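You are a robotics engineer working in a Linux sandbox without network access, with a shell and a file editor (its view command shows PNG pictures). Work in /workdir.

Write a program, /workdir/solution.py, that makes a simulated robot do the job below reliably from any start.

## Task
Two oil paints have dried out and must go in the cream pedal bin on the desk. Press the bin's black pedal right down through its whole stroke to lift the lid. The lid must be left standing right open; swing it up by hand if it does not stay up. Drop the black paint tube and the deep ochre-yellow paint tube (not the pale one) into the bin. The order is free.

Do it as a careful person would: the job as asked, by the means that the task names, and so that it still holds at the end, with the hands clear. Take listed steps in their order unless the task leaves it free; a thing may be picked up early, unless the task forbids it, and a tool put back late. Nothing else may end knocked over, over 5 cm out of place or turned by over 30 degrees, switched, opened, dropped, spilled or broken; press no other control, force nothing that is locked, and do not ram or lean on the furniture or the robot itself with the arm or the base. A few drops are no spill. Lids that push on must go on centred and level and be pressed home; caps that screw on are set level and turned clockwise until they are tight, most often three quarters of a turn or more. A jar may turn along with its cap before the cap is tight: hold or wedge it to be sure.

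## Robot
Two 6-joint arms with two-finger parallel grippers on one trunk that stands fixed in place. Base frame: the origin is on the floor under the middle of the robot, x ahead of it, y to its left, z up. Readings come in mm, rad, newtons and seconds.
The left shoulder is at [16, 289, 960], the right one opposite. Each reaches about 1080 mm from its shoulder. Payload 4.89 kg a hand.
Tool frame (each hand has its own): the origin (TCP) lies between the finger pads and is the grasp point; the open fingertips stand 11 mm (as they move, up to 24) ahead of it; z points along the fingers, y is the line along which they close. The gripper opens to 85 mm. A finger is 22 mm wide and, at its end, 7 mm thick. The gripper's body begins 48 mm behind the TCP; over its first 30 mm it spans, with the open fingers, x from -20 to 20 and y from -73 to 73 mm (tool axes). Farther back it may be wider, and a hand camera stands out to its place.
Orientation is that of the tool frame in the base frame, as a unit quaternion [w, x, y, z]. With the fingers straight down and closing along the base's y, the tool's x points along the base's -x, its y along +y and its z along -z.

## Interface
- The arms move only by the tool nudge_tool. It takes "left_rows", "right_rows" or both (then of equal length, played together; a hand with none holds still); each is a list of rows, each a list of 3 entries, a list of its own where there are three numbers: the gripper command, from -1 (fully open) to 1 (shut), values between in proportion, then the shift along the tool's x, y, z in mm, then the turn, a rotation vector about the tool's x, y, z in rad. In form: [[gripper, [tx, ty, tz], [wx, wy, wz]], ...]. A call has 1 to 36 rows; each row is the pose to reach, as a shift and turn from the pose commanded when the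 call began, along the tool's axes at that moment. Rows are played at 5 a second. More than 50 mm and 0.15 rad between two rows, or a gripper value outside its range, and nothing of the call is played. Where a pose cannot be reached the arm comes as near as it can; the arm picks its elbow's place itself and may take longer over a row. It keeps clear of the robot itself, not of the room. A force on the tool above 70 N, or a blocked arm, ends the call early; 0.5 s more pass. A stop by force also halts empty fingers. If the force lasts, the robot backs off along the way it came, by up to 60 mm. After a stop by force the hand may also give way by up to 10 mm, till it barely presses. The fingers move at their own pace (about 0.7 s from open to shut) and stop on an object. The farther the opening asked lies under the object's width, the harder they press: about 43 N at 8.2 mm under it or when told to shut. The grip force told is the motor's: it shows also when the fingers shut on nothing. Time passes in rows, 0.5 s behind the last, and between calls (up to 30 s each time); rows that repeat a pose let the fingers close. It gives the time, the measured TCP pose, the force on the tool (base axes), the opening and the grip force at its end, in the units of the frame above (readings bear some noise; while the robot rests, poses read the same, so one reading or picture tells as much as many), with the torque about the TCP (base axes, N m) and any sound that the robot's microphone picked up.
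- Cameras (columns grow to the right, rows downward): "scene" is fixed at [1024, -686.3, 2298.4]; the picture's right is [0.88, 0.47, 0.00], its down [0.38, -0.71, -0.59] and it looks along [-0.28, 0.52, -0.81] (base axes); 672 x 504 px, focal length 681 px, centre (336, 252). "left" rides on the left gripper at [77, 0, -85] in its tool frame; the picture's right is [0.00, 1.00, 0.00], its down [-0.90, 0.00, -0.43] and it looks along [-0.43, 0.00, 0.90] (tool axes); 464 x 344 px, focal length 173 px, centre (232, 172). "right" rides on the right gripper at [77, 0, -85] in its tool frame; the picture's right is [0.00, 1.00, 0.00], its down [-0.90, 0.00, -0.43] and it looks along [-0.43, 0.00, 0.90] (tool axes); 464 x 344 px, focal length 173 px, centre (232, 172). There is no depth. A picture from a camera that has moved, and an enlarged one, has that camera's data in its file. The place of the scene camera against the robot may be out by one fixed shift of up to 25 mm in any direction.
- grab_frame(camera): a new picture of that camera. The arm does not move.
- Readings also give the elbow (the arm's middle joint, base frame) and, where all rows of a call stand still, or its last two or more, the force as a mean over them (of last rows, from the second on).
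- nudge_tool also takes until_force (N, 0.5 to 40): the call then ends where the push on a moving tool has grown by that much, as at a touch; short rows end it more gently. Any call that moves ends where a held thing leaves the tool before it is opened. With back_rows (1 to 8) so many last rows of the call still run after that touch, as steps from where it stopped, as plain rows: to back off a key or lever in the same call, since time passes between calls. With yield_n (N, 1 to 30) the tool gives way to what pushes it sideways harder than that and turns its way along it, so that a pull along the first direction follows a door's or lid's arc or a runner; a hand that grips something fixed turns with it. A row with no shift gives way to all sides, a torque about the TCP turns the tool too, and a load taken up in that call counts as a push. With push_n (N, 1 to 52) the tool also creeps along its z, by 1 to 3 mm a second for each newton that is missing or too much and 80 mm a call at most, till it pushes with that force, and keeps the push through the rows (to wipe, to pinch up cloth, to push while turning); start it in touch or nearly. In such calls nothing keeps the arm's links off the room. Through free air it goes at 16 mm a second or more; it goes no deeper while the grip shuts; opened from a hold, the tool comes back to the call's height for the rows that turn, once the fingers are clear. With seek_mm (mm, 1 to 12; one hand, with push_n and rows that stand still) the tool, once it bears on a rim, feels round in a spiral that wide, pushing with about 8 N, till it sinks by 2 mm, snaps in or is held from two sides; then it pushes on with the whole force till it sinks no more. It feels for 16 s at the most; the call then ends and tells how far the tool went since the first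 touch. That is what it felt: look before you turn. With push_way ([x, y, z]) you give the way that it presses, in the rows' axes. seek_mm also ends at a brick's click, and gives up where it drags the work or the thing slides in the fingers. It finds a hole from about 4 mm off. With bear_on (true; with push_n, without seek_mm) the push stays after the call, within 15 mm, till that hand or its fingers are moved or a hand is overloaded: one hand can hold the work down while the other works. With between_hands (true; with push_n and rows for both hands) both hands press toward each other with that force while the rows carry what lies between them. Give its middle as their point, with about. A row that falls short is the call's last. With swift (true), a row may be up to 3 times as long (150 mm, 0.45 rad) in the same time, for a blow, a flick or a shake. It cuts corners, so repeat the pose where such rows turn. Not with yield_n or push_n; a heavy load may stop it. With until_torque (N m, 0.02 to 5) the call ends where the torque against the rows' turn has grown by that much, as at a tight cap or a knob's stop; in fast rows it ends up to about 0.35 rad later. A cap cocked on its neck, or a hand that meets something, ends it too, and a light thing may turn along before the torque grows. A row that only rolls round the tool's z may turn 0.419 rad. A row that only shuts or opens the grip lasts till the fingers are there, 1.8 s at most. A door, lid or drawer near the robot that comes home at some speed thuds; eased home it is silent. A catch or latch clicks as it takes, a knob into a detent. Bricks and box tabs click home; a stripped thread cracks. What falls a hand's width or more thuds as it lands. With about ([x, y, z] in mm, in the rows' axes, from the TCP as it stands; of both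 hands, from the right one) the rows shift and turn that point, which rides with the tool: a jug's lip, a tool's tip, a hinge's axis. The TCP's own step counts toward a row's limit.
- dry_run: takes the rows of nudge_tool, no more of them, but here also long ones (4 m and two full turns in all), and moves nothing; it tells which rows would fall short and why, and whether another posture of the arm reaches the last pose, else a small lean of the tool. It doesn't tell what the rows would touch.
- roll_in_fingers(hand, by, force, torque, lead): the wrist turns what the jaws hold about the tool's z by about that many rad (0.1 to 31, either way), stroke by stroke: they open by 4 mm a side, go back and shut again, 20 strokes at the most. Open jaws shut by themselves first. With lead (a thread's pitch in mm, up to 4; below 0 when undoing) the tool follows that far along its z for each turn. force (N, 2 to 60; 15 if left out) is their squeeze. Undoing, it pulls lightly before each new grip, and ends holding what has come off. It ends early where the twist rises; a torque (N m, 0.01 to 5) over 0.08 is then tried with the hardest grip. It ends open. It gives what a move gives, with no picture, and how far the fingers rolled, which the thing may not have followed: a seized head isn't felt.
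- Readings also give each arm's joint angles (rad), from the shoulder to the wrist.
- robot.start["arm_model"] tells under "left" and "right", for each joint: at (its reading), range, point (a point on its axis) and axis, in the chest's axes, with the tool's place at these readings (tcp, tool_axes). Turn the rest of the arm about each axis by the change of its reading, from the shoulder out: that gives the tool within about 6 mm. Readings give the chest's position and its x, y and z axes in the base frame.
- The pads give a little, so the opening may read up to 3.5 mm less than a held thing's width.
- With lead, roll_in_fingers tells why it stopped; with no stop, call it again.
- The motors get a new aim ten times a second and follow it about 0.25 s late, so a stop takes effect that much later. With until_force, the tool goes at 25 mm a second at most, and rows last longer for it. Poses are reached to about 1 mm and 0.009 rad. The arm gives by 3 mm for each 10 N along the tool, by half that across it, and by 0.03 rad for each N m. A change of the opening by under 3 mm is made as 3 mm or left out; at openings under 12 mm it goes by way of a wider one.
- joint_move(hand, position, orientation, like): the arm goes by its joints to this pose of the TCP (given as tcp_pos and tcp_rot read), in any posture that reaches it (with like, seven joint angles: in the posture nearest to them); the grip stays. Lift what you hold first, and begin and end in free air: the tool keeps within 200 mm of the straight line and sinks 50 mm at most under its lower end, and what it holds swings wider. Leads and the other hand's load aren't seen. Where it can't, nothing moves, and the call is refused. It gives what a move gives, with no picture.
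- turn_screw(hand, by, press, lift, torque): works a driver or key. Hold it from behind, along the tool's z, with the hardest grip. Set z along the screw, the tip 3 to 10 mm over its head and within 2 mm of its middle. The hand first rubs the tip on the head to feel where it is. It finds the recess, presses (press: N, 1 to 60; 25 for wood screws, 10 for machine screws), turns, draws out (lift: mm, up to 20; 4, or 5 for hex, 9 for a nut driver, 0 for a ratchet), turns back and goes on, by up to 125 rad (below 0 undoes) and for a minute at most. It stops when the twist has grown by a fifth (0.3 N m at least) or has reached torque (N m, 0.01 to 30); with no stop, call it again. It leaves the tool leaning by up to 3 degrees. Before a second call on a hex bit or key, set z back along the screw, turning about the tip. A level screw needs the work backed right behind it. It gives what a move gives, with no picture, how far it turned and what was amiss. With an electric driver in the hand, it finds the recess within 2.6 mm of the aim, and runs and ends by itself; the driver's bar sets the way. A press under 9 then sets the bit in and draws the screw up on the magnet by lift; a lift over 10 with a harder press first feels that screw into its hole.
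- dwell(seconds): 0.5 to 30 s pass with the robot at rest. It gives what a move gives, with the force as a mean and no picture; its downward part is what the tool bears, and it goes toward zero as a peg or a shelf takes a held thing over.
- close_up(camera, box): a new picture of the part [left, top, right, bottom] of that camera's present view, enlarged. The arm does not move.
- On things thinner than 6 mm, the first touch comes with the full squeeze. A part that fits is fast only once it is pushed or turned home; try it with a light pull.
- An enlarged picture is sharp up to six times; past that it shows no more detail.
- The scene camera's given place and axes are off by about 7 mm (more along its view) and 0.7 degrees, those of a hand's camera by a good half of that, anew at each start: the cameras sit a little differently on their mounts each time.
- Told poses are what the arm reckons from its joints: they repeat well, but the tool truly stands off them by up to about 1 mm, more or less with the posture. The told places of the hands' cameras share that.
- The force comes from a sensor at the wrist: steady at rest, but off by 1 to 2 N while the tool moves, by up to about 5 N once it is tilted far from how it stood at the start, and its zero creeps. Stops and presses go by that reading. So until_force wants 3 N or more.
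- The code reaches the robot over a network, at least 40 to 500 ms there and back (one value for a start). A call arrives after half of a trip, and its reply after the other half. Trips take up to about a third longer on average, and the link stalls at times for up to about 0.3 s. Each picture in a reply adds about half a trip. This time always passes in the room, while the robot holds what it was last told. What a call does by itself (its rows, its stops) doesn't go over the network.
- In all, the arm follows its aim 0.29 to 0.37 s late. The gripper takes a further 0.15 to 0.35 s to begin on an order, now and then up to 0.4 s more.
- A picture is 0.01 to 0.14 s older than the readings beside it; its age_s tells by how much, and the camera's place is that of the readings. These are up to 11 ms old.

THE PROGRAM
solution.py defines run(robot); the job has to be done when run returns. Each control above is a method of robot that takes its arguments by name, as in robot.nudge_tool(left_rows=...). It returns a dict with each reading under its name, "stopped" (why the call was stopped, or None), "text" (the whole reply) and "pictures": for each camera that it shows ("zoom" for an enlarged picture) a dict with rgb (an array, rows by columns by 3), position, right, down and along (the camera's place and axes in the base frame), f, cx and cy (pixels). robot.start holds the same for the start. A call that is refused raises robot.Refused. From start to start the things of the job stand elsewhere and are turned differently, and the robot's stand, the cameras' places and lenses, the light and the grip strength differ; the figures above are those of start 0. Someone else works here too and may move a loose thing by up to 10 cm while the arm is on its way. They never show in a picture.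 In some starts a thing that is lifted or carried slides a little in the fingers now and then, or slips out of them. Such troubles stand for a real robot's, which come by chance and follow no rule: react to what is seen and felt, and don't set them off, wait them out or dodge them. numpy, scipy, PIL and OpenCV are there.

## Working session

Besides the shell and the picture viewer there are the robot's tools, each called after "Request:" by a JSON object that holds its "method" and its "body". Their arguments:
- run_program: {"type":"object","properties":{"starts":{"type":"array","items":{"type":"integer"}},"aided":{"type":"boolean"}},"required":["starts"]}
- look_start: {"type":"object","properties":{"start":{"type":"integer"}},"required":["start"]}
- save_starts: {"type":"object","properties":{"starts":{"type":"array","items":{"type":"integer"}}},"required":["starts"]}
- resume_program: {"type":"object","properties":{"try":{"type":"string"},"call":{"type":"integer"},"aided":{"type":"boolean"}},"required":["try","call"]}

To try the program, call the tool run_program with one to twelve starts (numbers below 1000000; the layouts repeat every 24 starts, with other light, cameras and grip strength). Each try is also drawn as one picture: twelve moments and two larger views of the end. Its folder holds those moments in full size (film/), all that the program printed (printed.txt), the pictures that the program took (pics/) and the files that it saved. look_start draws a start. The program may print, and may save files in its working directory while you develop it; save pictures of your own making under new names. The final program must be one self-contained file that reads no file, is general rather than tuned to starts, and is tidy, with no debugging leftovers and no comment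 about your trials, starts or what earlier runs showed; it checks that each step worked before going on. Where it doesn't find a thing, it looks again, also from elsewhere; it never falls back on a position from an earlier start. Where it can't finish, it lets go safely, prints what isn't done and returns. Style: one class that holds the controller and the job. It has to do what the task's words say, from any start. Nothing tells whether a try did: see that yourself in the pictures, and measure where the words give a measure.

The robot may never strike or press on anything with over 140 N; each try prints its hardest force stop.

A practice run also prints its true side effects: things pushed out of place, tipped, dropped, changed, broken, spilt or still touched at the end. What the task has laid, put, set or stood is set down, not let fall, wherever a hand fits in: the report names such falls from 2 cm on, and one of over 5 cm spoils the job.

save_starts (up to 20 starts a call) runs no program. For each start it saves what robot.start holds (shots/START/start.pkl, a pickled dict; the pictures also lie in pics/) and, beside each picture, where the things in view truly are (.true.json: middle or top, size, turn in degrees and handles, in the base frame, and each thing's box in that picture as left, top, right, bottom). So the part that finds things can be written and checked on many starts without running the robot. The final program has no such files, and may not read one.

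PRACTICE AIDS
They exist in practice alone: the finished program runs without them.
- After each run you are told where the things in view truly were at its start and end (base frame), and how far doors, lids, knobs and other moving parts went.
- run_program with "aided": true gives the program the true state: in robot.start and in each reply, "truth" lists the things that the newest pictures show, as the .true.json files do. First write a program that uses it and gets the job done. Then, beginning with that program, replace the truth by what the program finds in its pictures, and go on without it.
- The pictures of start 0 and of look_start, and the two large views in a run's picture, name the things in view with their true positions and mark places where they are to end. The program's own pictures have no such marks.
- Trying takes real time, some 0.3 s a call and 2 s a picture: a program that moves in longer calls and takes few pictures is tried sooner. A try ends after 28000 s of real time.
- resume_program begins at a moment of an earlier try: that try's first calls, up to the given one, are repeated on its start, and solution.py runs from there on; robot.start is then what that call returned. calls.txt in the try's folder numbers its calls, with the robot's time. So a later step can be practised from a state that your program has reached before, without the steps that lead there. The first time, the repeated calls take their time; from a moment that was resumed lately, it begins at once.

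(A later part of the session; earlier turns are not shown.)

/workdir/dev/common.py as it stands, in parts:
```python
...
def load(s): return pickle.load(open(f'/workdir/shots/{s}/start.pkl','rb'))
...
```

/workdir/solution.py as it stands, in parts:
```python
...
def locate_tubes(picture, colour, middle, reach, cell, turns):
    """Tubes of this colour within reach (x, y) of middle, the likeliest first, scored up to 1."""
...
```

View /workdir/dev/vend.png

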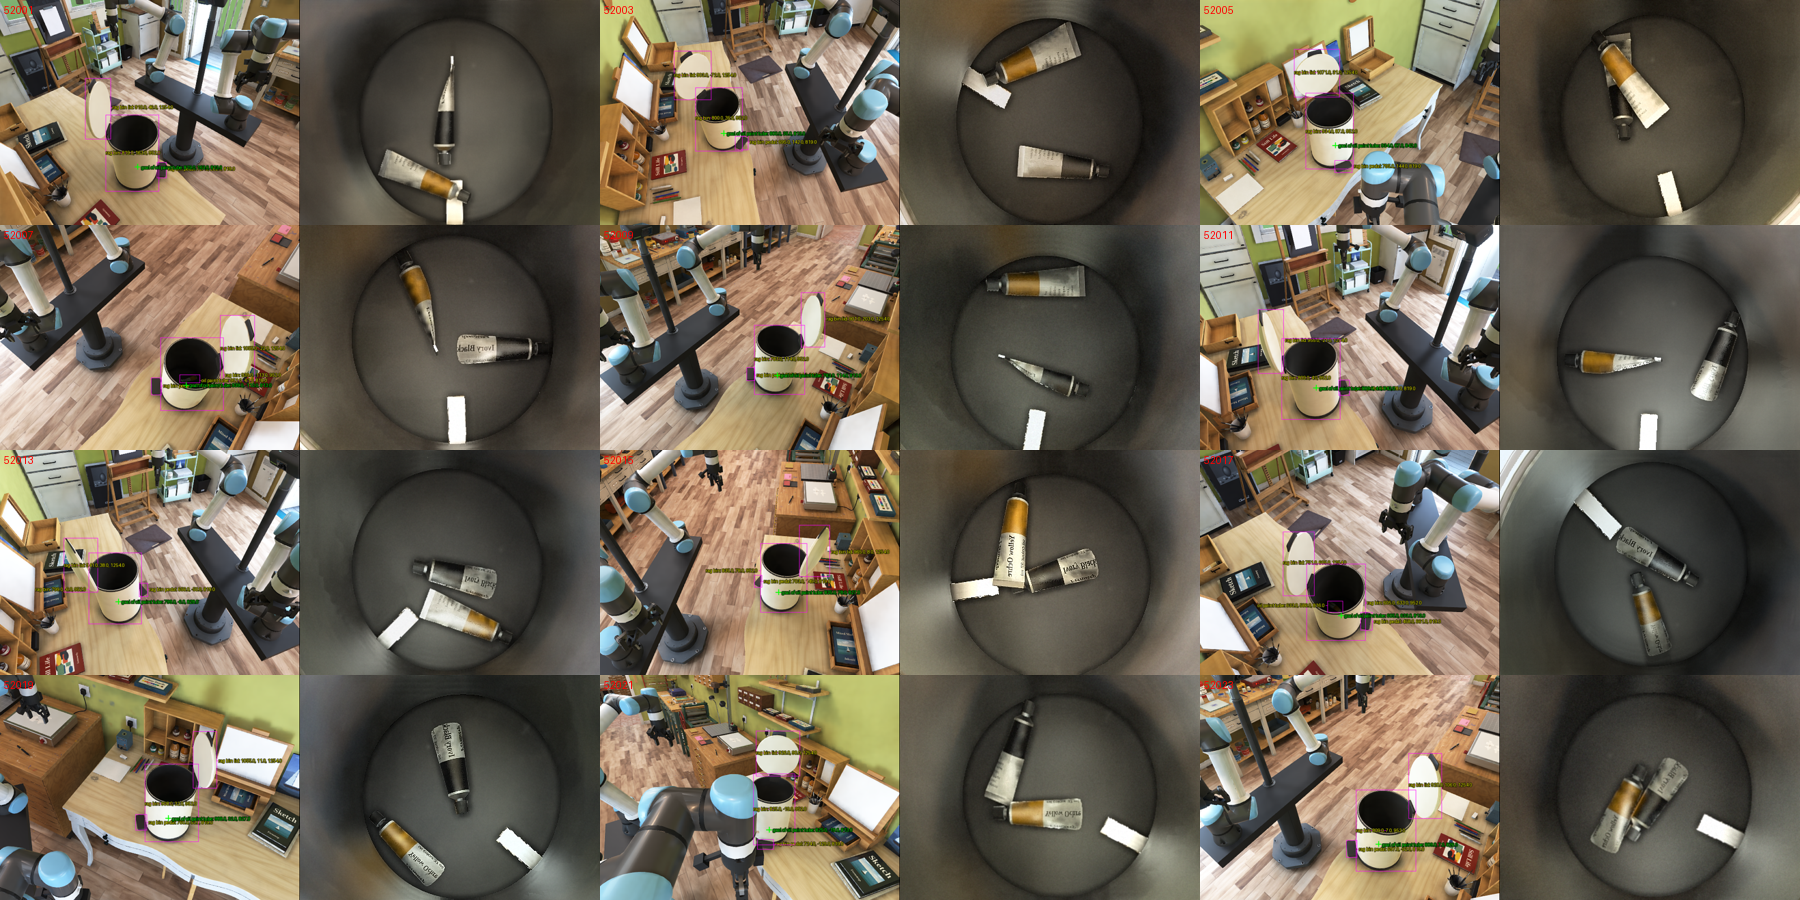

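```bash
cd /workdir && ls runs/020_start1017/pics | grep png | tr '\n' ' '; echo; cat runs/022_start52005/pics/032_left.json | head -c 600; echo; OMP_NUM_THREADS=1 PYTHONDONTWRITEBYTECODE=1 python - <<'E'
import json, glob, numpy as np
from PIL import Image
import solution as S
def pic(p):
    j=json.load(open(p+'.json')); d={k:np.array(j[k],float) for k in('position','right','down','along')}
    d.update(f=j['f'],cx=j['cx'],cy=j['cy'],rgb=np.array(Image.open(p+'.png').convert('RGB')))
    d['hidden']=np.zeros(d['rgb'].shape[:2],bool); return d
cases=[('019_start1002','ochre',(1038,-197),'right'),('020_start1017','black',(394,751),'left'),('020_start1022','black',(781,224),'left'),('022_start52005','black',(767,333),'left'),('022_start52023','ochre',(782,-214),'right')]
for r,c,m,h in cases:
    out=[]
    for f in sorted(glob.glob(f'runs/{r}/pics/*_{h}.png')):
        try: p=pic(f[:-4])
        except Exception as e: print(f,e); break
        if p['position'][2]>1100: continue
        t=S.locate_tubes(p,c,np.array([*m,789.]),(150,150),2,np.linspace(0,2*np.pi,48,endpoint=False))
        if t and t[0].score>.35: out.append(f"{f.split('/')[-1][:3]}:{np.round(t[0].place[:2]).tolist()}")
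    print(r,c,'start',m,*out)
E
cmp solution.py dev/final_v1.py && echo final-in-place
```

```text
000_left.png 000_right.png 000_scene.png 001_scene.png 005_left.png 008_left.png 025_left.png 026_scene.png 029_left.png 031_left.png 038_left.png 039_scene.png 042_left.png 044_left.png 054_left.png 057_left.png 058_zoom.png 059_scene.png 061_left.png 064_left.png 075_left.png 078_left.png 079_zoom.png 083_left.png 
{"position": [668.2, 309.3, 997.4], "right": [-0.2625, 0.9649, -0.0056], "down": [0.8347, 0.23, 0.5004], "along": [0.4841, 0.1268, -0.8658], "f": 173.4, "cx": 232.0, "cy": 172.0, "age_s": 0.047}
019_start1002 ochre start (1038, -197) 073:[1044.0, -191.0] 095:[1020.0, -111.0]
020_start1017 black start (394, 751) 031:[400.0, 753.0] 044:[382.0, 699.0]
020_start1022 black start (781, 224) 034:[775.0, 224.0] 058:[781.0, 130.0]
022_start52005 black start (767, 333) 032:[771.0, 337.0] 055:[799.0, 259.0]
022_start52023 ochre start (782, -214) 064:[790.0, -214.0] 087:[864.0, -250.0] 103:[864.0, -252.0]
final-in-place
```

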